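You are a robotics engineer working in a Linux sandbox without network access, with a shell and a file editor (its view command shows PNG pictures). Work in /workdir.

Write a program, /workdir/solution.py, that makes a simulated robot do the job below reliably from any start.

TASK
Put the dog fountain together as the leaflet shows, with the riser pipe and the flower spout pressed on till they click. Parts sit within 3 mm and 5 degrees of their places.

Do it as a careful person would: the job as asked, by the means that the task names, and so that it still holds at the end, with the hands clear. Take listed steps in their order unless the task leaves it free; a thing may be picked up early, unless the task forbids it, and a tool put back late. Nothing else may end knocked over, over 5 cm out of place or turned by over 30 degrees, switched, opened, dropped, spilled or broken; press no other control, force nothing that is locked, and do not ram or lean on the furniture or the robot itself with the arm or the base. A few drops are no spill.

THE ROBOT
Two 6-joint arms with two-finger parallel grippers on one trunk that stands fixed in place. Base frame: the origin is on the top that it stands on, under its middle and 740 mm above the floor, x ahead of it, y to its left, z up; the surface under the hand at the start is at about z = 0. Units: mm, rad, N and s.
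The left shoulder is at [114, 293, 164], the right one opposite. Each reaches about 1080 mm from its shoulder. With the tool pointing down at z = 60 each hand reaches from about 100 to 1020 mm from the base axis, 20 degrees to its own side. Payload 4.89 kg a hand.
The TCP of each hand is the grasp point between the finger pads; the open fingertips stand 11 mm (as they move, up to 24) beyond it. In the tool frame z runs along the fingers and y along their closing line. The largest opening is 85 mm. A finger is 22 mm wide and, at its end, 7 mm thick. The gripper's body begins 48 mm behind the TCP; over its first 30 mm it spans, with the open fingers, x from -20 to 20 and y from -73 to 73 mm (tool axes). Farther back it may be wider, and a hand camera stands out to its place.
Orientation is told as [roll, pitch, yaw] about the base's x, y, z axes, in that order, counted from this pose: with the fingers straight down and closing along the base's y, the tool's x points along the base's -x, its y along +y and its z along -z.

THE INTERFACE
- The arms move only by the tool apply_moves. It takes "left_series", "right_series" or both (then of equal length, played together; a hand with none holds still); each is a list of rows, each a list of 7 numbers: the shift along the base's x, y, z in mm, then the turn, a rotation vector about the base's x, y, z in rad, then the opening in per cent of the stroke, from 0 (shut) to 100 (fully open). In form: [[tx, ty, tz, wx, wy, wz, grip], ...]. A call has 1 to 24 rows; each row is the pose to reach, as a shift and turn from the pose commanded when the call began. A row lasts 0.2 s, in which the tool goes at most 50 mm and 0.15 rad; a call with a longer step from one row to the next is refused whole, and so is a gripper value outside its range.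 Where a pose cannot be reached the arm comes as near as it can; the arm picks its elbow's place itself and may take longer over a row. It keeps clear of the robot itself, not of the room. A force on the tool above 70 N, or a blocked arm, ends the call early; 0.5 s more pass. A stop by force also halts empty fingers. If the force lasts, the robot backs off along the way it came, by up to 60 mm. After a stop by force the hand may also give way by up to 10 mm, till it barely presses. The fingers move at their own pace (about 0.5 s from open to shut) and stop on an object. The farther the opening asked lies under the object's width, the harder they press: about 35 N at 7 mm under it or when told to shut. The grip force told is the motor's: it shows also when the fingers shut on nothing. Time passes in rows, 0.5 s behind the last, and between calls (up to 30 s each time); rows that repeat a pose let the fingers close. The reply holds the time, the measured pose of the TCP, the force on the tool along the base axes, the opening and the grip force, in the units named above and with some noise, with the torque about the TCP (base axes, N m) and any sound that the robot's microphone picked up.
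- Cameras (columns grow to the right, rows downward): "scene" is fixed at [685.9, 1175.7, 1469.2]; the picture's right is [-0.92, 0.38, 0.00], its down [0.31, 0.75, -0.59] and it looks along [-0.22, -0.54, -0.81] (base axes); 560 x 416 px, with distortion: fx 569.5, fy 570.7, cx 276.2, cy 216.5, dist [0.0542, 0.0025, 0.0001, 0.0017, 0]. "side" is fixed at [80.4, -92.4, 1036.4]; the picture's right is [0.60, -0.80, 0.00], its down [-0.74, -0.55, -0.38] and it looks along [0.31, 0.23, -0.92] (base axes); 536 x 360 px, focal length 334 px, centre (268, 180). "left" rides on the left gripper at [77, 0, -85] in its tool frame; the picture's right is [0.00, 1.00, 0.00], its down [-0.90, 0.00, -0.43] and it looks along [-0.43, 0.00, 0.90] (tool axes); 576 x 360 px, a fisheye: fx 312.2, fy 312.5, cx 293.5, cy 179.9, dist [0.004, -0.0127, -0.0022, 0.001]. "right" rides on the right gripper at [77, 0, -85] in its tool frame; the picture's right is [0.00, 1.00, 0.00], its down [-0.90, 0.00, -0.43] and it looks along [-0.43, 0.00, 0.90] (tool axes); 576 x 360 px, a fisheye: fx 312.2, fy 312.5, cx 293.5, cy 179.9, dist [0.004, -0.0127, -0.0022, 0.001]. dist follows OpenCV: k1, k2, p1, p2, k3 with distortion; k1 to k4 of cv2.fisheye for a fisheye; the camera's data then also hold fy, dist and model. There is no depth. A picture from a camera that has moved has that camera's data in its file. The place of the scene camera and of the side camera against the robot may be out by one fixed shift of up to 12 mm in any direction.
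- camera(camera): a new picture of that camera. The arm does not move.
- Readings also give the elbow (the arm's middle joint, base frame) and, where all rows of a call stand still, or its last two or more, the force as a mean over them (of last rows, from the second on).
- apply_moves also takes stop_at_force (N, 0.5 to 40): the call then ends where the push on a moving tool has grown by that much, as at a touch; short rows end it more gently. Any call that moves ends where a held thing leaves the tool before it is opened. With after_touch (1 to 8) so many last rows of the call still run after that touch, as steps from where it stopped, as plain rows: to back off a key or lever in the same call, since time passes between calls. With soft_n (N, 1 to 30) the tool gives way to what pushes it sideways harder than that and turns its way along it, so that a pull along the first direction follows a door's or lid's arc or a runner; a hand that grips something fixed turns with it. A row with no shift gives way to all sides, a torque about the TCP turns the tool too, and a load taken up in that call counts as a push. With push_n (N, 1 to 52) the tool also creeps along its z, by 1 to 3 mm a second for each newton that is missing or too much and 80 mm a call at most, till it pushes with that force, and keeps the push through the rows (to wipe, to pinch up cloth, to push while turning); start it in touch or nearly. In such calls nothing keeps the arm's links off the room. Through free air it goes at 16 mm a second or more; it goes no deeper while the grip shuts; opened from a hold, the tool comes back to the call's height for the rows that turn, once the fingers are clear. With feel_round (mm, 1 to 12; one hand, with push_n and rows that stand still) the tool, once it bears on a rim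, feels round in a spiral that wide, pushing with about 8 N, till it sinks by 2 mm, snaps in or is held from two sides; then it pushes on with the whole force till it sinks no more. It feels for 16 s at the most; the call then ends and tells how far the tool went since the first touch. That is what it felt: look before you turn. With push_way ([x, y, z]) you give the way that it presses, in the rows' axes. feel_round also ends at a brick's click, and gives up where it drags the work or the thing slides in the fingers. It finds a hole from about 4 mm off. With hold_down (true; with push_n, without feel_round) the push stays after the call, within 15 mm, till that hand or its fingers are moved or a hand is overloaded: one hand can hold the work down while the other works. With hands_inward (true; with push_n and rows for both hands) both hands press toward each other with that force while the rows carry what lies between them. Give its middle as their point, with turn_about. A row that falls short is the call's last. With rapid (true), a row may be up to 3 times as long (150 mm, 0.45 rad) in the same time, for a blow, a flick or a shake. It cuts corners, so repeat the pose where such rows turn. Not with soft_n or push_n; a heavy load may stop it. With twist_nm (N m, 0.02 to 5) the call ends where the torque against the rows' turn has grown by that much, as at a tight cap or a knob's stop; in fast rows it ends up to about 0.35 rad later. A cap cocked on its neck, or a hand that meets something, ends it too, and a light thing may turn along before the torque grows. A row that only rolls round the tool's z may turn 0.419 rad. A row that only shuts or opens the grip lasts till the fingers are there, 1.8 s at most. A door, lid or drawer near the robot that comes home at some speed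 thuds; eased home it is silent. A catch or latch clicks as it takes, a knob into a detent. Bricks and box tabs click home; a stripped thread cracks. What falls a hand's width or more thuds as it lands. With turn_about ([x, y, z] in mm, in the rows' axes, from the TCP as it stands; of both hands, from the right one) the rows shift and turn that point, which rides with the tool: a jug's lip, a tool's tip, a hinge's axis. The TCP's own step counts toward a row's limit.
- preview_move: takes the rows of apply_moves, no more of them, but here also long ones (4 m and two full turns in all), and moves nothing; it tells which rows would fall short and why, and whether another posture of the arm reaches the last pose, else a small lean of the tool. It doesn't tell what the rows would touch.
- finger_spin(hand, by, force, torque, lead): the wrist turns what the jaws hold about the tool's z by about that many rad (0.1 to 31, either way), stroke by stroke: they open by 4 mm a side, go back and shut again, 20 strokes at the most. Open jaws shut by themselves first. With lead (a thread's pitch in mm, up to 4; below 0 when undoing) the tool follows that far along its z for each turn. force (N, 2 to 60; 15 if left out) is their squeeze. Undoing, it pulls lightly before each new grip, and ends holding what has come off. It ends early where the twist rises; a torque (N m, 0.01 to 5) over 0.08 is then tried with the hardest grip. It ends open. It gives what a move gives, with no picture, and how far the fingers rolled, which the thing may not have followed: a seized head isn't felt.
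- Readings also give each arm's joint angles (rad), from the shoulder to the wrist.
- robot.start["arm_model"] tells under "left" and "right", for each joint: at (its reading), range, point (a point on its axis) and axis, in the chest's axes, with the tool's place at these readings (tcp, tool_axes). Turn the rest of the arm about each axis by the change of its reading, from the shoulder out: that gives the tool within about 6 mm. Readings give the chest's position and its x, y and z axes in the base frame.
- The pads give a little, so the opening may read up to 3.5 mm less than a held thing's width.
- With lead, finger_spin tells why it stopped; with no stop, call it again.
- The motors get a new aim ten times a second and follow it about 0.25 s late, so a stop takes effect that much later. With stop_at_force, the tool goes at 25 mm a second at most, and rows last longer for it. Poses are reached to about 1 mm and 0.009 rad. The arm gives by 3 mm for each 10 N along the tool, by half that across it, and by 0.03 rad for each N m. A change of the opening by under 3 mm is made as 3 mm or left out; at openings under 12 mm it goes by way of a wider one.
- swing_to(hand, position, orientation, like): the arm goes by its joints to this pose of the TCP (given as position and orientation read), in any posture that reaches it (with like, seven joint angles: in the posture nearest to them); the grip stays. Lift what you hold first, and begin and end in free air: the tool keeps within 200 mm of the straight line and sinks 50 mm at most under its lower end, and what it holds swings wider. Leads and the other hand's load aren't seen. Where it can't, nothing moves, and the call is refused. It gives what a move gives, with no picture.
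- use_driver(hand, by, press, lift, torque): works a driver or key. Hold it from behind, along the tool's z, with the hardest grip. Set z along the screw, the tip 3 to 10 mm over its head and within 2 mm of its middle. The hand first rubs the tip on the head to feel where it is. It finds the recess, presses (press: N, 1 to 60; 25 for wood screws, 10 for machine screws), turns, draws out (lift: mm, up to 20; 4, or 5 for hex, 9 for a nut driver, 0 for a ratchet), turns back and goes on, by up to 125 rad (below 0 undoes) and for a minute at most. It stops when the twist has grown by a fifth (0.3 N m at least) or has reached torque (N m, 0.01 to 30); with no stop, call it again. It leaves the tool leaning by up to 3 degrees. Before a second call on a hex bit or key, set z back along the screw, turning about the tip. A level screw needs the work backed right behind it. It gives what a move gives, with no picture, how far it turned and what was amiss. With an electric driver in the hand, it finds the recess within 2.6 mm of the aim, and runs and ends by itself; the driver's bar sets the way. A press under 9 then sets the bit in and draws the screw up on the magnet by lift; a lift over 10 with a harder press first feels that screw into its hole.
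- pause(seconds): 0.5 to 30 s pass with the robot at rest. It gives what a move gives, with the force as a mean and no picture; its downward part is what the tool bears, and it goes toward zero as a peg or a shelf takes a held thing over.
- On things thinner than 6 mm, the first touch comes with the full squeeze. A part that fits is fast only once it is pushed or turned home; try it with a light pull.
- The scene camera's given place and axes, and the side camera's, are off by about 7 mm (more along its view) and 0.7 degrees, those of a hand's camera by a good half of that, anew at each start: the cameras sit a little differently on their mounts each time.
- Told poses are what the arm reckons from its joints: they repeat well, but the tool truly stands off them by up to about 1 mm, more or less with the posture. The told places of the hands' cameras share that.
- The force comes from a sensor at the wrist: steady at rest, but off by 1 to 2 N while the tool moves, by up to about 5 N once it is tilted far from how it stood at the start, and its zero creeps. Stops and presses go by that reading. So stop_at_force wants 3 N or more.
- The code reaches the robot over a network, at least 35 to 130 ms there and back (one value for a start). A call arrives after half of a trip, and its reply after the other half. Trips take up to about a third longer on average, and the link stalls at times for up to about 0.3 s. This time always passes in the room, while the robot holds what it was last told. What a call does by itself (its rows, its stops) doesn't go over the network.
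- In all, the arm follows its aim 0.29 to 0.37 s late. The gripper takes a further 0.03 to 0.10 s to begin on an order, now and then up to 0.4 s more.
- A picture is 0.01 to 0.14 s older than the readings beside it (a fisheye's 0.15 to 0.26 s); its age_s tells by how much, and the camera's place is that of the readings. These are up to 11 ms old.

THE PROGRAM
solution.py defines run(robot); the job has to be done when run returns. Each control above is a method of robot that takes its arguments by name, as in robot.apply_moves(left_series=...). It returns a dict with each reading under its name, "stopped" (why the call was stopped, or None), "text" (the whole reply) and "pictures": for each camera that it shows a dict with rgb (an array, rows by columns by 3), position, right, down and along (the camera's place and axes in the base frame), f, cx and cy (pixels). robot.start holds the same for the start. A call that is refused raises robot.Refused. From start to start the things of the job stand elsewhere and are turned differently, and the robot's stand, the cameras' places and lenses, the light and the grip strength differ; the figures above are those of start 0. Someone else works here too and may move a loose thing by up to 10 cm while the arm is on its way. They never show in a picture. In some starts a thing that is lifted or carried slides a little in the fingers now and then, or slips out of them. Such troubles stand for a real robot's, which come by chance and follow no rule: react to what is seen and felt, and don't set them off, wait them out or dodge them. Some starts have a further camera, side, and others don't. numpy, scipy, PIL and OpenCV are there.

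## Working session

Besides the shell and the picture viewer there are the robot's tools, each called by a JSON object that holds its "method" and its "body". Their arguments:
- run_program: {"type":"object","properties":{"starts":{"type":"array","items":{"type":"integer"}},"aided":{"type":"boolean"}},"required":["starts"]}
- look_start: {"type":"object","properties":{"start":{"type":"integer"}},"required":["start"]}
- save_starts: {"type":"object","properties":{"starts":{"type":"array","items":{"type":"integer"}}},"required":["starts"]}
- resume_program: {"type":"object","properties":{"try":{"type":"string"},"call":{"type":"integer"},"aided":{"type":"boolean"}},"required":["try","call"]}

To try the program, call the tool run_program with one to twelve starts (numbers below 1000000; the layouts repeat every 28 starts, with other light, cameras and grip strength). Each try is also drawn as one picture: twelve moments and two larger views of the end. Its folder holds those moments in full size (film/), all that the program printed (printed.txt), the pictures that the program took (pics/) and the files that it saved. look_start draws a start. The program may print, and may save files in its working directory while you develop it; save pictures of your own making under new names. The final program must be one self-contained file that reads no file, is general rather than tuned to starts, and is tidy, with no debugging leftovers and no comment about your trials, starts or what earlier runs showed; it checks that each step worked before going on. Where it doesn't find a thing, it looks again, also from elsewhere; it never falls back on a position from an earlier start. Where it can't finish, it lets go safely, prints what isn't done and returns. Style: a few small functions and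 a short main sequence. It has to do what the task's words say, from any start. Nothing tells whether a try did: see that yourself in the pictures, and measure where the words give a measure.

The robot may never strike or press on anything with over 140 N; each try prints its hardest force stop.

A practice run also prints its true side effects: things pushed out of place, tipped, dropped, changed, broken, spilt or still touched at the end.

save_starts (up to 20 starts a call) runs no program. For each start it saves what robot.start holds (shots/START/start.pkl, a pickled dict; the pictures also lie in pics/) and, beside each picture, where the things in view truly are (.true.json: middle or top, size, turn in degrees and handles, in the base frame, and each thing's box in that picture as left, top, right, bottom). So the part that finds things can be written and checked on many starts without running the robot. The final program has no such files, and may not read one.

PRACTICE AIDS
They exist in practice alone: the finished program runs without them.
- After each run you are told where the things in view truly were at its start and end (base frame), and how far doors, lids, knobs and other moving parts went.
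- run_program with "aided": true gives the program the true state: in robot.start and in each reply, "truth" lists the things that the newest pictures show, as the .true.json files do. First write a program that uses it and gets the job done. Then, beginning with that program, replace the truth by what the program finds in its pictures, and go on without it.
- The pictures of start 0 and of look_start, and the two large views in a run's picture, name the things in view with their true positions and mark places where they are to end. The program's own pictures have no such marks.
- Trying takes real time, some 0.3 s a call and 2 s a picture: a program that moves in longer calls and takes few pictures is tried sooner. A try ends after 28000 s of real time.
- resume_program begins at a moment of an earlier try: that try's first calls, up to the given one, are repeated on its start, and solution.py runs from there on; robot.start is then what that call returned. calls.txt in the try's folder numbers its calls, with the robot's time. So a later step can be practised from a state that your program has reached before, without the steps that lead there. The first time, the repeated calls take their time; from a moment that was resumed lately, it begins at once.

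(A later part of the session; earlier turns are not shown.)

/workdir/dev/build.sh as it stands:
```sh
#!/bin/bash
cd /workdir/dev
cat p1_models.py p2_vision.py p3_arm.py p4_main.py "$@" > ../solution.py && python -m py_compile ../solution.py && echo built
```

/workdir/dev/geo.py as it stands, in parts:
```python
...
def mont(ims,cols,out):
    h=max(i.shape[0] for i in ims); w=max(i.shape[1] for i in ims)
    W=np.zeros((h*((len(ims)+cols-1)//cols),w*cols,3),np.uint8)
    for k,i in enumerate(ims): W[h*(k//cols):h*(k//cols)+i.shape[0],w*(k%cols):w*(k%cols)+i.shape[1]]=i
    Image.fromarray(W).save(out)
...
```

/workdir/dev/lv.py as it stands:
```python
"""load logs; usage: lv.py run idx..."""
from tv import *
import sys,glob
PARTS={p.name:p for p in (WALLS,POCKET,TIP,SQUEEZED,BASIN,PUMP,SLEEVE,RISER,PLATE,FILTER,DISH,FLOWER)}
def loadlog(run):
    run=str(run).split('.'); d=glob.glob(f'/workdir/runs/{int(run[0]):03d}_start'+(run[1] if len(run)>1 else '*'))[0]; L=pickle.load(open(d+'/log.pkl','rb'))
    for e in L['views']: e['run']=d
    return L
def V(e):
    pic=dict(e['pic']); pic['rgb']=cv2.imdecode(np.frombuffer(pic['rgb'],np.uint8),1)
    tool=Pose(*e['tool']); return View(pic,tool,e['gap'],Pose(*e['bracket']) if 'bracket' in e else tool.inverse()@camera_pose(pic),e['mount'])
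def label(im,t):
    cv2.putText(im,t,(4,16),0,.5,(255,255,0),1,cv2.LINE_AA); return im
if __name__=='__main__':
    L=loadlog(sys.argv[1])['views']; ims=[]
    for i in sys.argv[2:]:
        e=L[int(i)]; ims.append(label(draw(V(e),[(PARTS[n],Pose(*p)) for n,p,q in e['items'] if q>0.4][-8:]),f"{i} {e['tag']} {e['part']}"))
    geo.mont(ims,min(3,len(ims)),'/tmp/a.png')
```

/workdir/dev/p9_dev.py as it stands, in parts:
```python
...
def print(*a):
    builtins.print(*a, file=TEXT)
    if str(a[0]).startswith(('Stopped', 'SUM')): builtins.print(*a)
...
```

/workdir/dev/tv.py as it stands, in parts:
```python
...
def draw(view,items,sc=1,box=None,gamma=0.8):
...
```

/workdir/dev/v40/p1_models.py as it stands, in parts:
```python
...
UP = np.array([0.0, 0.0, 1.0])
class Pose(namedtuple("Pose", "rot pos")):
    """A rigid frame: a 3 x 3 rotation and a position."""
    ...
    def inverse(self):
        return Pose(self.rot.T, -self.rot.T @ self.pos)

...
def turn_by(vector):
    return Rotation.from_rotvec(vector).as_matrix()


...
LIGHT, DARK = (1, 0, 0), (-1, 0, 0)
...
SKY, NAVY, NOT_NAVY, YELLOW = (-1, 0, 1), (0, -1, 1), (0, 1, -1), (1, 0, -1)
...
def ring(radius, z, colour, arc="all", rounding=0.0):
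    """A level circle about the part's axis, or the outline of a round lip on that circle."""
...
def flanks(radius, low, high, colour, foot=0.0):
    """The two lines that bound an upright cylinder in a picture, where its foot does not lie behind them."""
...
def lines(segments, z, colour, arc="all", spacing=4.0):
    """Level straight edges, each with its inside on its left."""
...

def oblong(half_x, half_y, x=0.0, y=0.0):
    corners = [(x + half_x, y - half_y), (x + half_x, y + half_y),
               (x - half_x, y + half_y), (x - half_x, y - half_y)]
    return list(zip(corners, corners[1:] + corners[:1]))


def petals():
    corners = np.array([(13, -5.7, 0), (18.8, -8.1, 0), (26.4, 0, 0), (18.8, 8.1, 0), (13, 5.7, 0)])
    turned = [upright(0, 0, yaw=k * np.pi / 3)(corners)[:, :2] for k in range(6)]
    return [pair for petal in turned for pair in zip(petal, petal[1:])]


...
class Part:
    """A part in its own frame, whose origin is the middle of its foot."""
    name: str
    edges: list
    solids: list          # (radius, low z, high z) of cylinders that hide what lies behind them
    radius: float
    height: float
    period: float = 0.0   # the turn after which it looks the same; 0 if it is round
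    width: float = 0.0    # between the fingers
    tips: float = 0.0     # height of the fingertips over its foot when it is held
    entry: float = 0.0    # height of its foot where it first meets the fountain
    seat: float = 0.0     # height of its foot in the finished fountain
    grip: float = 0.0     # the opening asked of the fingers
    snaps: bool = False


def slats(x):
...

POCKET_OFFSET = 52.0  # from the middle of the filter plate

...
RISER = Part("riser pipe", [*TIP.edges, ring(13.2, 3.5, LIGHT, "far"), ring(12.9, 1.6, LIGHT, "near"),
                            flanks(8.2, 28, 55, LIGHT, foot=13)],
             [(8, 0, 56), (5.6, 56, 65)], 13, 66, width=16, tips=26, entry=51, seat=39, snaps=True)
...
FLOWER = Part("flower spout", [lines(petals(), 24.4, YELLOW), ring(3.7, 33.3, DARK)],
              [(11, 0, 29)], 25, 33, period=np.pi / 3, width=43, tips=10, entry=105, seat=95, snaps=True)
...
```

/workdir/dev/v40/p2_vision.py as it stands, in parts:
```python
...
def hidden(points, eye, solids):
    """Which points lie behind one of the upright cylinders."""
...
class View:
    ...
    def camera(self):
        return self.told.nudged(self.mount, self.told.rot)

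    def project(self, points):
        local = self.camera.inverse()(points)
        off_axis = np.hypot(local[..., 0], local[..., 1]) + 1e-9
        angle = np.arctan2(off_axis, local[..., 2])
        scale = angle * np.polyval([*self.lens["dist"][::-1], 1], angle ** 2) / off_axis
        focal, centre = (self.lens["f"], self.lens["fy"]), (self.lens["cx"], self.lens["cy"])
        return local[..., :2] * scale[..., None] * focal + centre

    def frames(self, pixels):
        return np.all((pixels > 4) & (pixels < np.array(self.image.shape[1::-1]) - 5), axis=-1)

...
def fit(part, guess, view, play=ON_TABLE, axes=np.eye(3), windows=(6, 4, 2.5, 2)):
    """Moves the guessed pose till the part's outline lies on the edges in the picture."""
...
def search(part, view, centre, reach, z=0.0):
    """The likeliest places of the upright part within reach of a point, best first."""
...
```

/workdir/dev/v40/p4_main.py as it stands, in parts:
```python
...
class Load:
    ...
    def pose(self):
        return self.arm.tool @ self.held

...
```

{"method": "run_program", "body": {"starts": [58,59,60,62], "aided": true}}

```text
start 58: the program ran to its end; ended at 325 s after 240 calls; force stops 0; side effects: none; picture: runs/041_start58/film.png
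truly, at the start (base frame, mm): fountain basin middle [276.0, 143.0, 39.0], turned -84.0 degrees; cordless pump middle [195.0, 557.0, 21.0], turned -75.0 degrees; foam sleeve middle [442.0, 517.0, 11.0], turned -78.0 degrees; filter plate middle [273.0, 382.0, 11.0], turned -94.0 degrees; carbon filter middle [449.0, 258.0, 9.0], turned -7.0 degrees; carbon filter middle [491.0, 148.0, 9.0], turned 2.0 degrees; drinking dish middle [259.0, -87.0, 11.0], turned -86.0 degrees; riser pipe middle [236.0, -270.0, 33.0], turned -147.0 degrees; flower spout middle [443.0, -220.0, 17.0], turned 161.0 degrees; clay flowerpot middle [665.0, 730.0, 44.0], turned 180.0 degrees; leaflet middle [639.0, 145.0, 133.0], turned -89.0 degrees
truly, at the end (base frame, mm): fountain basin middle [276.0, 143.0, 39.0], turned -84.0 degrees; cordless pump middle [128.0, 521.0, 21.0], turned -58.0 degrees; foam sleeve middle [406.0, 512.0, 11.0], turned -76.0 degrees; filter plate middle [273.0, 382.0, 11.0], turned -94.0 degrees; carbon filter middle [449.0, 258.0, 9.0], turned -7.0 degrees; carbon filter middle [491.0, 148.0, 9.0], turned 2.0 degrees; drinking dish middle [259.0, -87.0, 11.0], turned -86.0 degrees; riser pipe middle [205.0, -216.0, 9.0], turned -146.0 degrees; flower spout middle [324.0, -225.0, 18.0], turned -154.0 degrees; clay flowerpot middle [675.0, -410.0, 44.0], turned 180.0 degrees
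SUM pump 0.03 [194. 557.   0.] [([189.0, 549.0, 21.0], -76.0, 0)]
SUM pump 0.1 [189. 549.   0.] [([172.0, 546.0, 21.0], -71.0, 0)]
SUM pump 0.2 [172. 546.   0.] [([159.0, 540.0, 21.0], -65.0, 0)]
SUM pump 0.5 [159. 540.   0.] [([128.0, 521.0, 21.0], -58.0, 0)]
SUM riser pipe 0.03 [ 236. -269.    0.] [([235.0, -270.0, 33.0], -149.0, 0)]
SUM riser pipe 0.1 [ 235. -270.    0.] [([205.0, -216.0, 9.0], -146.0, 95)]
SUM   later [([205.0, -216.0, 9.0], -146.0, 95)]
SUM flower spout 0.03 [ 443. -220.    0.] [([442.0, -219.0, 17.0], 161.0, 0)]
SUM flower spout 0.1 [ 442. -219.    0.] [([324.0, -225.0, 18.0], -154.0, 59)]
SUM   later [([324.0, -225.0, 18.0], -154.0, 59)]
SUM foam sleeve 0.03 [442. 518.   0.] [([442.0, 517.0, 11.0], -75.0, 0)]
SUM foam sleeve 0.1 [442. 517.   0.] [([440.0, 517.0, 11.0], -90.0, 0)]
SUM foam sleeve 0.2 [440. 517.   0.] [([431.0, 518.0, 11.0], -84.0, 0)]
SUM foam sleeve 0.5 [431. 518.   0.] [([406.0, 512.0, 11.0], -76.0, 0)]

start 59: the program ran to its end; ended at 327 s after 236 calls; force stops 0; side effects: none; picture: runs/041_start59/film.png
truly, at the start (base frame, mm): fountain basin middle [254.0, 129.0, 39.0], turned -89.0 degrees; cordless pump middle [228.0, 553.0, 21.0], turned -86.0 degrees; foam sleeve middle [450.0, 507.0, 11.0], turned -83.0 degrees; filter plate middle [269.0, 386.0, 11.0], turned -74.0 degrees; carbon filter middle [432.0, 278.0, 9.0], turned -4.0 degrees; carbon filter middle [413.0, 86.0, 9.0], turned -21.0 degrees; drinking dish middle [274.0, -94.0, 11.0], turned -95.0 degrees; riser pipe middle [207.0, -247.0, 33.0], turned 146.0 degrees; flower spout middle [384.0, -262.0, 17.0], turned 178.0 degrees; leaflet middle [628.0, 244.0, 133.0], turned -99.0 degrees; clay flowerpot middle [665.0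, 730.0, 44.0], turned 180.0 degrees
truly, at the end (base frame, mm): fountain basin middle [254.0, 129.0, 39.0], turned -89.0 degrees; cordless pump middle [157.0, 523.0, 21.0], turned -30.0 degrees; foam sleeve middle [425.0, 507.0, 11.0], turned -51.0 degrees; filter plate middle [269.0, 386.0, 11.0], turned -74.0 degrees; carbon filter middle [432.0, 278.0, 9.0], turned -4.0 degrees; carbon filter middle [413.0, 86.0, 9.0], turned -21.0 degrees; drinking dish middle [274.0, -94.0, 11.0], turned -95.0 degrees; riser pipe middle [159.0, -289.0, 9.0], turned 2.0 degrees; flower spout middle [126.0, -182.0, 17.0], turned -124.0 degrees; leaflet middle [628.0, 244.0, 133.0], turned -99.0 degrees; clay flowerpot middle [675.0, -410.0, 44.0], turned 180.0 degrees
SUM pump 0.03 [229. 553.   0.] [([211.0, 551.0, 21.0], -78.0, 0)]
SUM pump 0.1 [212. 551.   0.] [([184.0, 547.0, 21.0], -32.0, 0)]
SUM pump 0.2 [184. 547.   0.] [([180.0, 542.0, 21.0], -27.0, 0)]
SUM pump 0.5 [180. 542.   0.] [([157.0, 523.0, 21.0], -30.0, 0)]
SUM riser pipe 0.03 [ 207. -247.    0.] [([205.0, -246.0, 33.0], 151.0, 0)]
SUM riser pipe 0.1 [ 205. -246.    0.] [([159.0, -289.0, 9.0], 2.0, 95)]
SUM   later [([159.0, -289.0, 9.0], 2.0, 95)]
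SUM flower spout 0.03 [ 383. -262.    0.] [([383.0, -262.0, 17.0], 177.0, 0)]
SUM flower spout 0.1 [ 383. -262.    0.] [([126.0, -182.0, 17.0], -124.0, 180)]
SUM   later [([126.0, -182.0, 17.0], -124.0, 180)]
SUM foam sleeve 0.03 [450. 507.   0.] [([448.0, 507.0, 11.0], -68.0, 0)]
SUM foam sleeve 0.1 [448. 507.   0.] [([444.0, 507.0, 11.0], -75.0, 0)]
SUM foam sleeve 0.2 [445. 507.   0.] [([439.0, 507.0, 11.0], -81.0, 0)]
SUM foam sleeve 0.5 [440. 507.   0.] [([425.0, 507.0, 11.0], -51.0, 0)]

start 60: the program ran to its end; ended at 278 s after 229 calls; force stops 0; side effects: none; picture: runs/041_start60/film.png
truly, at the start (base frame, mm): fountain basin middle [284.0, 143.0, 39.0], turned -95.0 degrees; cordless pump middle [154.0, 560.0, 21.0], turned -112.0 degrees; foam sleeve middle [362.0, 561.0, 11.0], turned -80.0 degrees; filter plate middle [295.0, 385.0, 11.0], turned -70.0 degrees; carbon filter middle [452.0, 325.0, 9.0], turned 10.0 degrees; carbon filter middle [446.0, 83.0, 9.0], turned -18.0 degrees; drinking dish middle [273.0, -92.0, 11.0], turned -89.0 degrees; riser pipe middle [275.0, -251.0, 33.0], turned 149.0 degrees; flower spout middle [440.0, -269.0, 17.0], turned -169.0 degrees; leaflet middle [618.0, 110.0, 133.0], turned -83.0 degrees; clay flowerpot middle [665.0, 730.0, 44.0], turned 180.0 degrees
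truly, at the end (base frame, mm): fountain basin middle [284.0, 143.0, 39.0], turned -95.0 degrees; cordless pump middle [106.0, 560.0, 21.0], turned -90.0 degrees; foam sleeve middle [323.0, 557.0, 11.0], turned -69.0 degrees; filter plate middle [295.0, 385.0, 11.0], turned -70.0 degrees; carbon filter middle [452.0, 325.0, 9.0], turned 10.0 degrees; carbon filter middle [446.0, 83.0, 9.0], turned -18.0 degrees; drinking dish middle [273.0, -92.0, 11.0], turned -89.0 degrees; riser pipe middle [227.0, -267.0, 9.0], turned 101.0 degrees; flower spout middle [491.0, -378.0, 18.0], turned -36.0 degrees; clay flowerpot middle [675.0, -410.0, 44.0], turned 180.0 degrees
SUM pump 0.03 [154. 560.   0.] [([154.0, 559.0, 21.0], -114.0, 0)]
SUM pump 0.1 [154. 560.   0.] [([151.0, 560.0, 21.0], -105.0, 0)]
SUM pump 0.2 [151. 560.   0.] [([144.0, 561.0, 21.0], -98.0, 0)]
SUM pump 0.5 [144. 561.   0.] [([106.0, 560.0, 21.0], -90.0, 0)]
SUM riser pipe 0.03 [ 274. -251.    0.] [([227.0, -267.0, 9.0], 101.0, 95)]
SUM   later [([227.0, -267.0, 9.0], 101.0, 95)]
SUM flower spout 0.03 [ 439. -269.    0.] [([491.0, -378.0, 18.0], -36.0, 65)]
SUM   later [([491.0, -378.0, 18.0], -36.0, 65)]
SUM foam sleeve 0.03 [361. 561.   0.] [([361.0, 561.0, 11.0], -73.0, 0)]
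SUM foam sleeve 0.1 [361. 561.   0.] [([359.0, 561.0, 11.0], -86.0, 0)]
SUM foam sleeve 0.2 [359. 561.   0.] [([352.0, 561.0, 11.0], -79.0, 0)]
SUM foam sleeve 0.5 [352. 561.   0.] [([323.0, 557.0, 11.0], -69.0, 0)]

start 62: the program ran to its end; ended at 351 s after 296 calls; force stops 0; side effects: none; picture: runs/041_start62/film.png
truly, at the start (base frame, mm): fountain basin middle [280.0, 143.0, 39.0], turned -88.0 degrees; cordless pump middle [184.0, 545.0, 21.0], turned -99.0 degrees; foam sleeve middle [341.0, 543.0, 11.0], turned -121.0 degrees; filter plate middle [276.0, 386.0, 11.0], turned -88.0 degrees; carbon filter middle [489.0, 165.0, 9.0], turned 2.0 degrees; carbon filter middle [454.0, -14.0, 9.0], turned -12.0 degrees; drinking dish middle [277.0, -86.0, 11.0], turned -84.0 degrees; riser pipe middle [172.0, -235.0, 33.0], turned -164.0 degrees; flower spout middle [321.0, -272.0, 17.0], turned -173.0 degrees; leaflet middle [646.0, 48.0, 133.0], turned -83.0 degrees; clay flowerpot middle [665.0, 730.0, 44.0], turned 180.0 degrees; clay flowerpot middle [675.0, -410.0, 44.0], turned 180.0 degrees
truly, at the end (base frame, mm): fountain basin middle [280.0, 143.0, 39.0], turned -88.0 degrees; cordless pump middle [131.0, 539.0, 21.0], turned -80.0 degrees; foam sleeve middle [306.0, 556.0, 11.0], turned -129.0 degrees; filter plate middle [276.0, 386.0, 11.0], turned -88.0 degrees; carbon filter middle [489.0, 165.0, 9.0], turned 2.0 degrees; carbon filter middle [454.0, -14.0, 9.0], turned -12.0 degrees; drinking dish middle [277.0, -86.0, 11.0], turned -84.0 degrees; riser pipe middle [192.0, -321.0, 9.0], turned -4.0 degrees; flower spout middle [229.0, -306.0, 18.0], turned -81.0 degrees; clay flowerpot middle [675.0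, -410.0, 44.0], turned 180.0 degrees
SUM pump 0.03 [184. 545.   0.] [([185.0, 546.0, 21.0], -105.0, 0)]
SUM pump 0.1 [185. 546.   0.] [([185.0, 546.0, 21.0], -97.0, 0)]
SUM pump 0.2 [185. 546.   0.] [([167.0, 546.0, 21.0], -88.0, 0)]
SUM pump 0.5 [167. 546.   0.] [([131.0, 539.0, 21.0], -80.0, 0)]
SUM riser pipe 0.03 [ 172. -235.    0.] [([172.0, -235.0, 33.0], -148.0, 0)]
SUM riser pipe 0.2 [ 172. -235.    0.] [([200.0, -319.0, 9.0], -14.0, 95)]
SUM   later [([200.0, -319.0, 9.0], -14.0, 95)]
SUM flower spout 0.03 [ 321. -272.    0.] [([320.0, -272.0, 17.0], -173.0, 0)]
SUM flower spout 0.1 [ 320. -272.    0.] [([229.0, -306.0, 18.0], -81.0, 65)]
SUM   later [([229.0, -306.0, 18.0], -81.0, 65)]
SUM foam sleeve 0.03 [341. 543.   0.] [([336.0, 542.0, 11.0], -123.0, 0)]
SUM foam sleeve 0.1 [336. 542.   0.] [([336.0, 543.0, 11.0], -125.0, 0)]
SUM foam sleeve 0.2 [335. 542.   0.] [([331.0, 545.0, 11.0], -127.0, 0)]
SUM foam sleeve 0.5 [332. 544.   0.] [([306.0, 556.0, 11.0], -129.0, 0)]
```

```bash
cd /workdir/dev; ./build.sh p9_dev.py; cat > t26.py <<'E'
from lv import *
def lying_cases():
    out=[]
    for r in ('41.58','41.59','41.60','41.62','40.57'):
        L=loadlog(r)['views']
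        for i,e in enumerate(L):
            for t in e['truth']:
                if t['tilt']>30 and t['name'] in('riser pipe','flower spout') and e['part']==t['name']: out.append((r,i,e,t))
    return out
if __name__=='__main__':
    ims=[]
    for r,i,e,t in lying_cases():
        v=V(e); d=np.linalg.norm(v.camera.pos-t['centre'])
        if d<260 and v.frames(v.project(np.array(t['centre']))):
            im=draw(v,[],3,(np.array(t['centre']),45*312/d)); ims.append(label(cv2.resize(im,(240,240)),f"{r} {i} {t['tilt']}"))
    geo.mont(ims[:24],6,'/tmp/a.png'); print(len(ims))
E
python t26.py
```

```text
built
26
```

View /tmp/a.png

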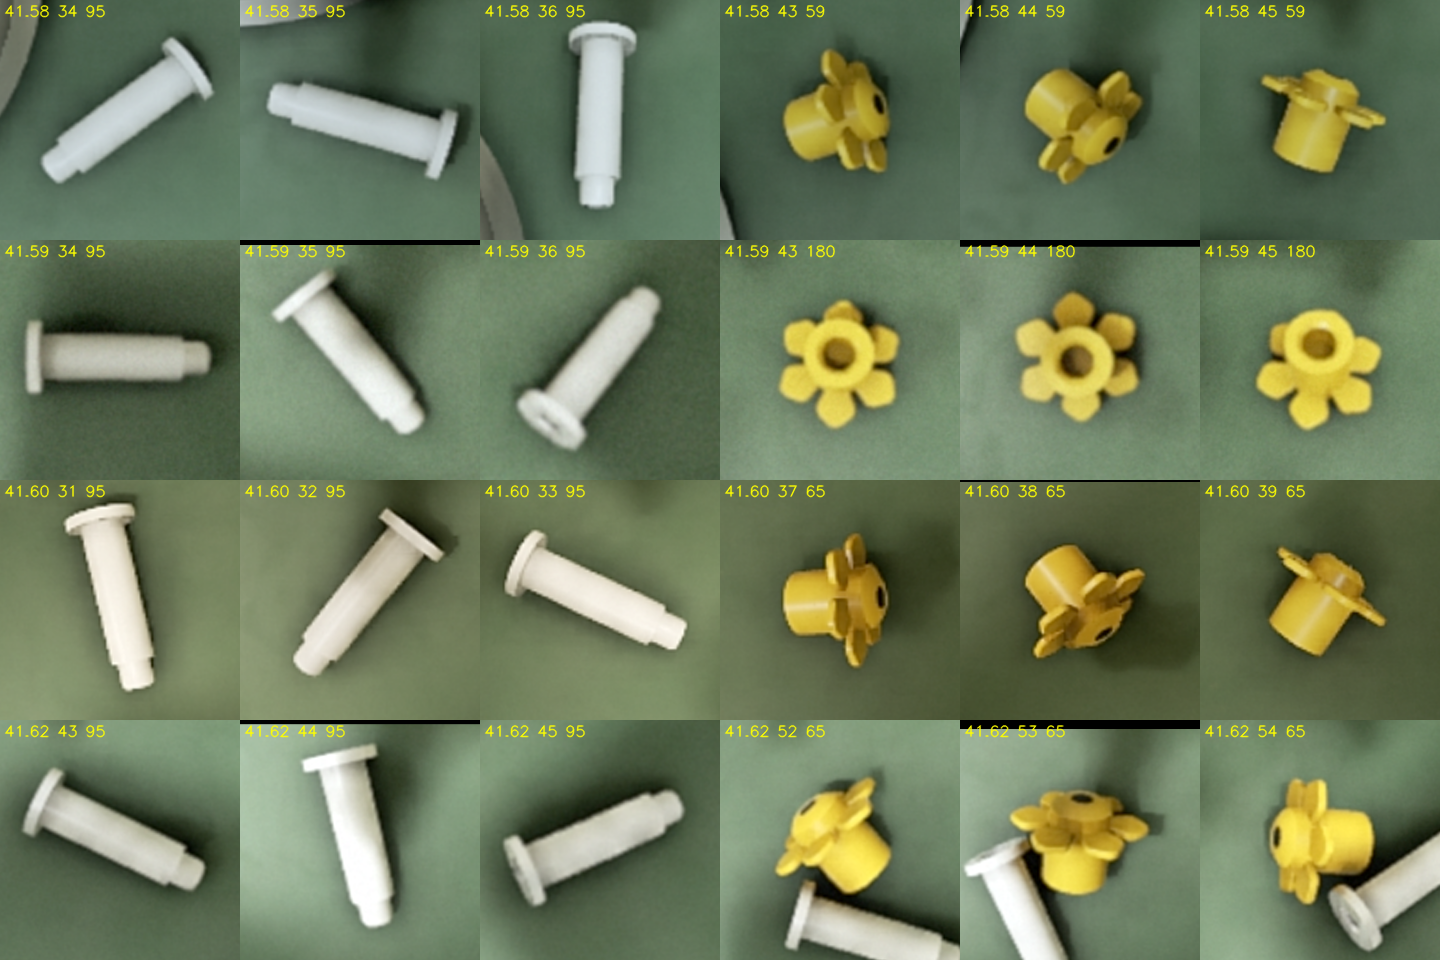

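```bash
cd /workdir/dev; python - <<'E'
p='p1_models.py'; s=open(p).read()
s=s.replace('''def oblong(''','''def brow(edge, up):
    """The stretch of a level edge that bounds its body in a picture: up is 1 at the body's top and -1 at its foot."""
    def seen_from(eye):
        points, outward, along, colour = edge(eye)
        keep = ((eye - points) * outward).sum(1) * (eye[2] - points[:, 2]) * up < 0
        return points[keep], (outward + up * UP)[keep], along[keep], colour
    return seen_from


def drum(radius, low, high, colour):
    """The edges of a cylinder, from whatever side it is seen."""
    return [brow(ring(radius, low, colour), -1), flanks(radius, low + 1, high, colour), brow(ring(radius, high, colour), 1)]


def tipped(edge, frame, solids):
    """An edge of a part that lies in a frame, as far as nothing of the part is before or behind it."""
    def seen_from(eye):
        eye = frame.inverse()(eye)
        points, outward, along, colour = edge(eye)
        keep = ~hidden(points, eye, solids) & ~hidden(points, 2 * points - eye, solids)
        return frame(points[keep]), outward[keep] @ frame.rot.T, along[keep] @ frame.rot.T, colour
    return seen_from


def oblong(''',1)
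s=s.replace('''    snaps: bool = False
''','''    snaps: bool = False
    fallen: Pose = None   # for a part that lies on its side: the frame that it has when it stands
''',1)
s=s.replace('''POCKET_OFFSET = 52.0''','''def lying(part, edges, solids, tilt, roll, hold, **sizes):
    """A part that has fallen toward x. The origin lies under the point that is hold mm up its axis."""
    frame = Pose(turn_by([0, tilt, 0]) @ turn_by(roll * UP), np.sin(tilt) * np.array([-hold, 0, solids[0][0]]))
    return Part(part.name, [tipped(edge, frame, solids) for edge in edges], [], period=2 * np.pi, fallen=frame, **sizes)


POCKET_OFFSET = 52.0''',1)
s+='''

RISER_SIDE = ([*drum(12.8, 0, 3.5, LIGHT), *drum(8.1, 3.5, 56, LIGHT)[1:], *drum(5.6, 56, 65.5, LIGHT)[1:]],
              [(12.5, 0, 3.5), (8, 0, 56), (5.5, 0, 65)])
FLOWER_SIDE = ([*drum(12.3, 0, 20, YELLOW)[:2], *drum(11.3, 24, 30, YELLOW)[1:], brow(ring(5, 33.3, YELLOW), 1),
                brow(lines(petals(), 21, YELLOW), -1), brow(lines(petals(), 24.4, YELLOW), 1)],
               [(12.2, 0, 21), (19, 20.5, 25), (11, 0, 30)])
FALLEN = {RISER: [lying(RISER, *RISER_SIDE, 1.66, 0, 30, radius=36, height=25, width=16, tips=3)],
          FLOWER: [lying(FLOWER, *FLOWER_SIDE, 1.13, np.pi / 6, 22.5, radius=27, height=42, width=51, tips=8),
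                   lying(FLOWER, *FLOWER_SIDE, 1.03, 0, 22.5, radius=27, height=45, width=44, tips=5)]}
'''
open(p,'w').write(s)
E
cat > t27.py <<'E'
from t26 import *
from multiprocessing import Pool
def one(c):
    r,i,e,t=c; v=V(e); part=PARTS[t['name']]; out=[]; t0=time.time()
    for shape in FALLEN[part]:
        S=search(shape,v,np.array(t['centre'][:2])+[13,-20],100)
        if S:
            s=S[0]; mid=(s.pose@shape.fallen)([0,0,part.height/2])
            out.append((s,mid-t['centre'],[round(float(x.quality),2) for x in S[:3]]))
    up=search(part,v,t['centre'],30)
    return out,time.time()-t0,up[0].quality if up else 0
if __name__=='__main__':
    C=[c for c in lying_cases() if c[3]['tilt']<120]; R=Pool().map(one,C); ims=[]
    for (r,i,e,t),(out,dt,up) in zip(C,R):
        v=V(e); d=np.linalg.norm(v.camera.pos-t['centre'])
        print(r,i,t['name'][:5],t['tilt'],'d%.0f'%d,' | '.join(f"{o[1].round(1)} {o[0].pose.yaw:.2f} {o[2]}" for o in out),'up %.2f %.0fs'%(up,dt))
        if out and d<260 and v.frames(v.project(np.array(t['centre']))):
            k=int(np.argmax([o[0].quality for o in out]))
            im=draw(v,[(FALLEN[PARTS[t['name']]][k],out[k][0].pose)],3,(np.array(t['centre']),45*312/d)); ims.append(label(cv2.resize(im,(240,240)),f"{r} {i} {t['tilt']} {k}"))
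    geo.mont(ims[:24],6,'/tmp/a.png')
E
python t27.py
```

```text
41.58 33 riser 95 d366 [-0.7 -0.5  0.5] 2.20 [0.94, 0.37, 0.35] up 0.31 6s
41.58 34 riser 95 d220 [ 0.1 -0.5  0.5] 2.21 [0.97, 0.45, 0.43] up 0.32 13s
41.58 35 riser 95 d222 [-0.  -0.4  0.5] 2.21 [0.98, 0.44, 0.42] up 0.29 12s
41.58 36 riser 95 d207 [ 0.1 -0.6  0.5] 2.20 [1.0, 0.48, 0.41] up 0.25 16s
41.58 42 flowe 59 d364 [ 2.2 -0.9  0.1] -1.19 [0.78, 0.45, 0.37] | [ 0.2 -1.   1. ] -1.40 [0.8, 0.54, 0.49] up 0.44 11s
41.58 43 flowe 59 d211 [-0.8 -1.5  0.1] -1.47 [0.53, 0.35, 0.35] | [ 0.2 -1.2  1. ] -1.36 [0.77, 0.5, 0.37] up 0.28 22s
41.58 44 flowe 59 d212 [ 1.  -0.7  0.1] -1.21 [0.51, 0.28, 0.27] | [-0.2 -1.   1. ] -1.38 [0.79, 0.42, 0.36] up 0.26 20s
41.58 45 flowe 59 d199 [ 0.4 -0.4  0.1] -1.27 [0.64, 0.33, 0.27] | [ 0.3 -0.1  1. ] -1.32 [0.68, 0.35, 0.31] up 0.29 29s
41.59 33 riser 95 d363 [-0.2 -0.4  0.5] -1.56 [0.97, 0.49, 0.42] up 0.35 6s
41.59 34 riser 95 d218 [ 0.4 -0.1  0.5] -1.57 [0.98, 0.57, 0.52] up 0.37 13s
41.59 35 riser 95 d220 [0.2 0.3 0.5] -1.58 [0.88, 0.45, 0.45] up 0.38 10s
41.59 36 riser 95 d257 [-0.7 -0.8  0.5] -1.57 [1.0, 0.55, 0.52] up 0.34 10s
41.60 30 riser 95 d362 [-0.8 -0.8  0.5] -2.90 [1.0, 0.42, 0.36] up 0.26 5s
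41.60 31 riser 95 d219 [-0.6 -0.2  0.5] -2.90 [0.99, 0.72, 0.54] up 0.22 12s
41.60 32 riser 95 d220 [-0.6 -0.1  0.5] -2.91 [0.98, 0.45, 0.39] up 0.35 11s
41.60 33 riser 95 d205 [-0.6 -0.1  0.5] -2.91 [1.0, 0.35, 0.31] up 0.20 15s
41.60 36 flowe 65 d378 [-1.2 -2.   0.1] -1.56 [1.0, 0.62, 0.39] | [-1.6 -2.1  1. ] -1.65 [0.85, 0.84, 0.51] up 0.37 12s
41.60 37 flowe 65 d210 [-0.5 -0.6  0.1] -1.55 [0.82, 0.41, 0.36] | [-1.  3.  1.] 1.80 [0.6, 0.49, 0.34] up 0.29 22s
41.60 38 flowe 65 d211 [-0.5 -0.6  0.1] -1.57 [0.87, 0.32, 0.28] | [-1.4 -0.2  1. ] -1.66 [0.52, 0.37, 0.33] up 0.30 19s
41.60 39 flowe 65 d198 [-0.9  0.2  0.1] -1.54 [0.77, 0.31, 0.27] | [-1.  -0.1  1. ] -1.62 [0.54, 0.35, 0.33] up 0.30 29s
41.62 42 riser 95 d371 [-0.1 -0.5  0.5] -2.02 [0.98, 0.41, 0.4] up 0.37 5s
41.62 43 riser 95 d214 [0.  0.1 0.5] -2.02 [0.98, 0.37, 0.26] up 0.26 12s
41.62 44 riser 95 d216 [0.1 0.  0.5] -2.03 [0.92, 0.63, 0.45] up 0.33 10s
41.62 45 riser 95 d245 [-0.5 -0.7  0.5] -2.01 [0.99, 0.46, 0.45] up 0.33 11s
41.62 51 flowe 65 d354 [0.3 1.1 0.1] 0.77 [0.84, 0.48, 0.45] | [-1.8  1.9  1. ] 0.96 [0.57, 0.41, 0.37] up 0.39 10s
41.62 52 flowe 65 d205 [0.1 0.4 0.1] 0.76 [0.8, 0.38, 0.36] | [-1.2  1.7  1. ] 1.01 [0.62, 0.4, 0.34] up 0.28 23s
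41.62 53 flowe 65 d207 [0.4 1.1 0.1] 0.77 [0.71, 0.42, 0.34] | [ 2.2 -2.   1. ] 0.49 [0.46, 0.32, 0.31] up 0.29 19s
41.62 54 flowe 65 d193 [0.2 0.8 0.1] 0.78 [0.76, 0.4, 0.31] | [-0.6  1.1  1. ] 0.89 [0.5, 0.49, 0.35] up 0.24 33s
40.57 69 flowe 65 d258 [ 0.8 -0.8  0.1] -0.65 [0.82, 0.46, 0.45] | [ 0.9 11.3  1. ] 0.78 [0.51, 0.42, 0.41] up 0.32 14s
40.57 70 flowe 65 d489 [-2.6 85.1  0.1] -0.35 [0.0, 0.0, 0.0] | [-4.7 86.2  1. ] -0.17 [0.0, 0.0, 0.0] up 0.00 1s
40.57 71 flowe 65 d180 [ 1.  -0.6  0.1] -0.65 [0.75, 0.52, 0.37] | [-4.1 13.7  1. ] 0.86 [0.43, 0.38, 0.35] up 0.31 25s
40.57 72 flowe 65 d864  up 0.00 0s
40.57 73 flowe 65 d442 [ 1.3 -1.4  0.1] -0.66 [0.96, 0.54, 0.42] | [-0.8 -0.4  1. ] -3.13 [0.41, 0.4, 0.38] up 0.42 10s
40.57 74 flowe 65 d632 [-0.1 -1.6  0.1] -0.72 [0.78, 0.76, 0.47] | [ 0.5 -1.5  1. ] -0.53 [0.86, 0.85, 0.42] up 0.33 10s
40.57 75 flowe 65 d442 [ 0.7 -1.5  0.1] -0.64 [0.85, 0.49, 0.48] | [ 1.1 -0.8  1. ] -0.53 [0.63, 0.46, 0.44] up 0.30 10s
40.57 76 flowe 65 d547 [ 0.2 -2.1  0.1] -0.67 [0.85, 0.42, 0.4] | [ 0.3 -1.5  1. ] -0.55 [0.8, 0.45, 0.42] up 0.34 10s
40.57 77 flowe 65 d474 [ 0.7 -1.2  0.1] -0.61 [0.85, 0.42, 0.37] | [ 0.8 -1.4  1. ] -0.61 [0.88, 0.52, 0.32] up 0.35 10s
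40.57 78 flowe 65 d753 [-25.6  34.1   0.1] 1.24 [0.14, 0.11, 0.0] | [-7.7 12.1  1. ] 2.27 [0.1, 0.1, 0.06] up 0.12 4s
40.57 79 flowe 65 d435 [ 1.1 -1.5  0.1] -0.65 [0.92, 0.47, 0.46] | [-0.7 -4.   1. ] 3.01 [0.51, 0.42, 0.39] up 0.45 10s
40.57 80 flowe 65 d529 [-0.1  0.   0.1] -0.63 [0.85, 0.55, 0.48] | [-0.3  0.7  1. ] -0.60 [0.82, 0.81, 0.57] up 0.40 11s
40.57 81 flowe 65 d527 [ 1.2 -0.7  0.1] -0.61 [0.88, 0.54, 0.43] | [ 1.2 -0.1  1. ] -0.61 [0.84, 0.81, 0.47] up 0.49 11s
40.57 82 flowe 65 d945  up 0.00 0s
40.57 83 flowe 65 d497 [ 1.2 -2.5  0.1] -0.63 [0.96, 0.56, 0.53] | [-0.3 -2.4  1. ] -2.89 [0.62, 0.55, 0.55] up 0.39 11s
```

View /tmp/a.png

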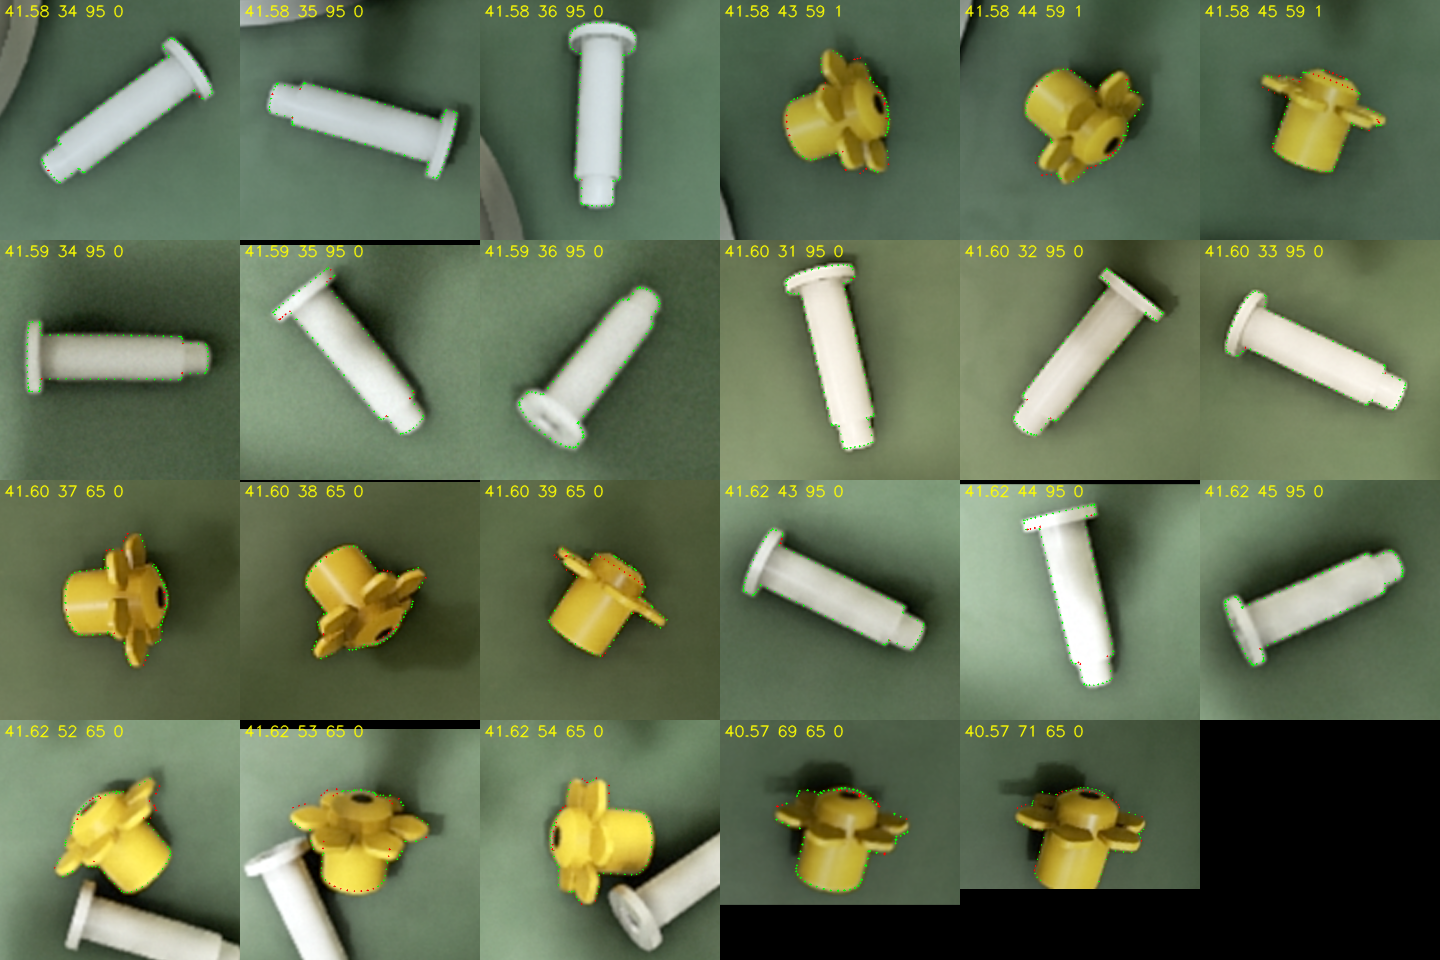

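```bash
cd /workdir/dev; cat > t28.py <<'E'
from t26 import *
from multiprocessing import Pool
def model(p,k):
    side=([*drum(p['sr'],p['s0'],p['s1'],YELLOW)[:2],*drum(p['dr'],25,p['d1'],YELLOW)[1:],brow(ring(p['tr'],p['tz'],YELLOW),1),
       brow(lines(petals(),p['p0'],YELLOW),-1),brow(lines(petals(),p['p1'],YELLOW),1)],[(12.2,0,21),(p['hr'],20.5,25),(p['hd'],0,p['hz'])])
    return lying(FLOWER,*side,(1.13,1.03)[k],(np.pi/6,0)[k],22.5,radius=27,height=42)
P=dict(sr=12.3,s0=0,s1=20,dr=11.3,d1=30,tr=5,tz=33.3,p0=21,p1=24.4,hr=19,hd=11,hz=30)
C=[]
for r,i,e,t in lying_cases():
    v=V(e)
    if t['name']=='flower spout' and t['tilt']<120 and np.linalg.norm(v.camera.pos-t['centre'])<260:
        k=int(t['tilt']<62); C.append((v,k,search(FALLEN[FLOWER][k],v,t['centre'],5)[0].pose))
def score(p):
    M=[model(p,0),model(p,1)]
    return np.array([fit(M[k],pose,v,windows=(3,2)).quality for v,k,pose in C])
if __name__=='__main__':
    pool=Pool(); best=score(P).mean(); print(score(P).round(2))
    for it in range(14):
        cand=[dict(P,**{k:P[k]+d}) for k in P if k!='s1' for d in (-1.5,-0.6,-.3,.3,0.6,1.5)]
        S=[s.mean() for s in pool.map(score,cand)]; j=int(np.argmax(S))
        if S[j]<best+0.003: break
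        P,best=cand[j],S[j]
    print({k:round(v,1) for k,v in P.items()},score(P).round(2))
E
time python t28.py
```

```text
[0.74 0.78 0.67 0.82 0.83 0.71 0.77 0.7  0.75 0.81 0.74]
{'sr': 12.3, 's0': 0, 's1': 20, 'dr': 11.3, 'd1': 28.5, 'tr': 6.5, 'tz': 33.3, 'p0': 22.2, 'p1': 24.4, 'hr': 20.5, 'hd': 12.5, 'hz': 30.9} [0.85 0.87 0.82 1.   1.   0.96 0.98 0.96 0.98 0.95 0.95]
real	0m38.321s
user	1m2.409s
sys	0m0.156s
```

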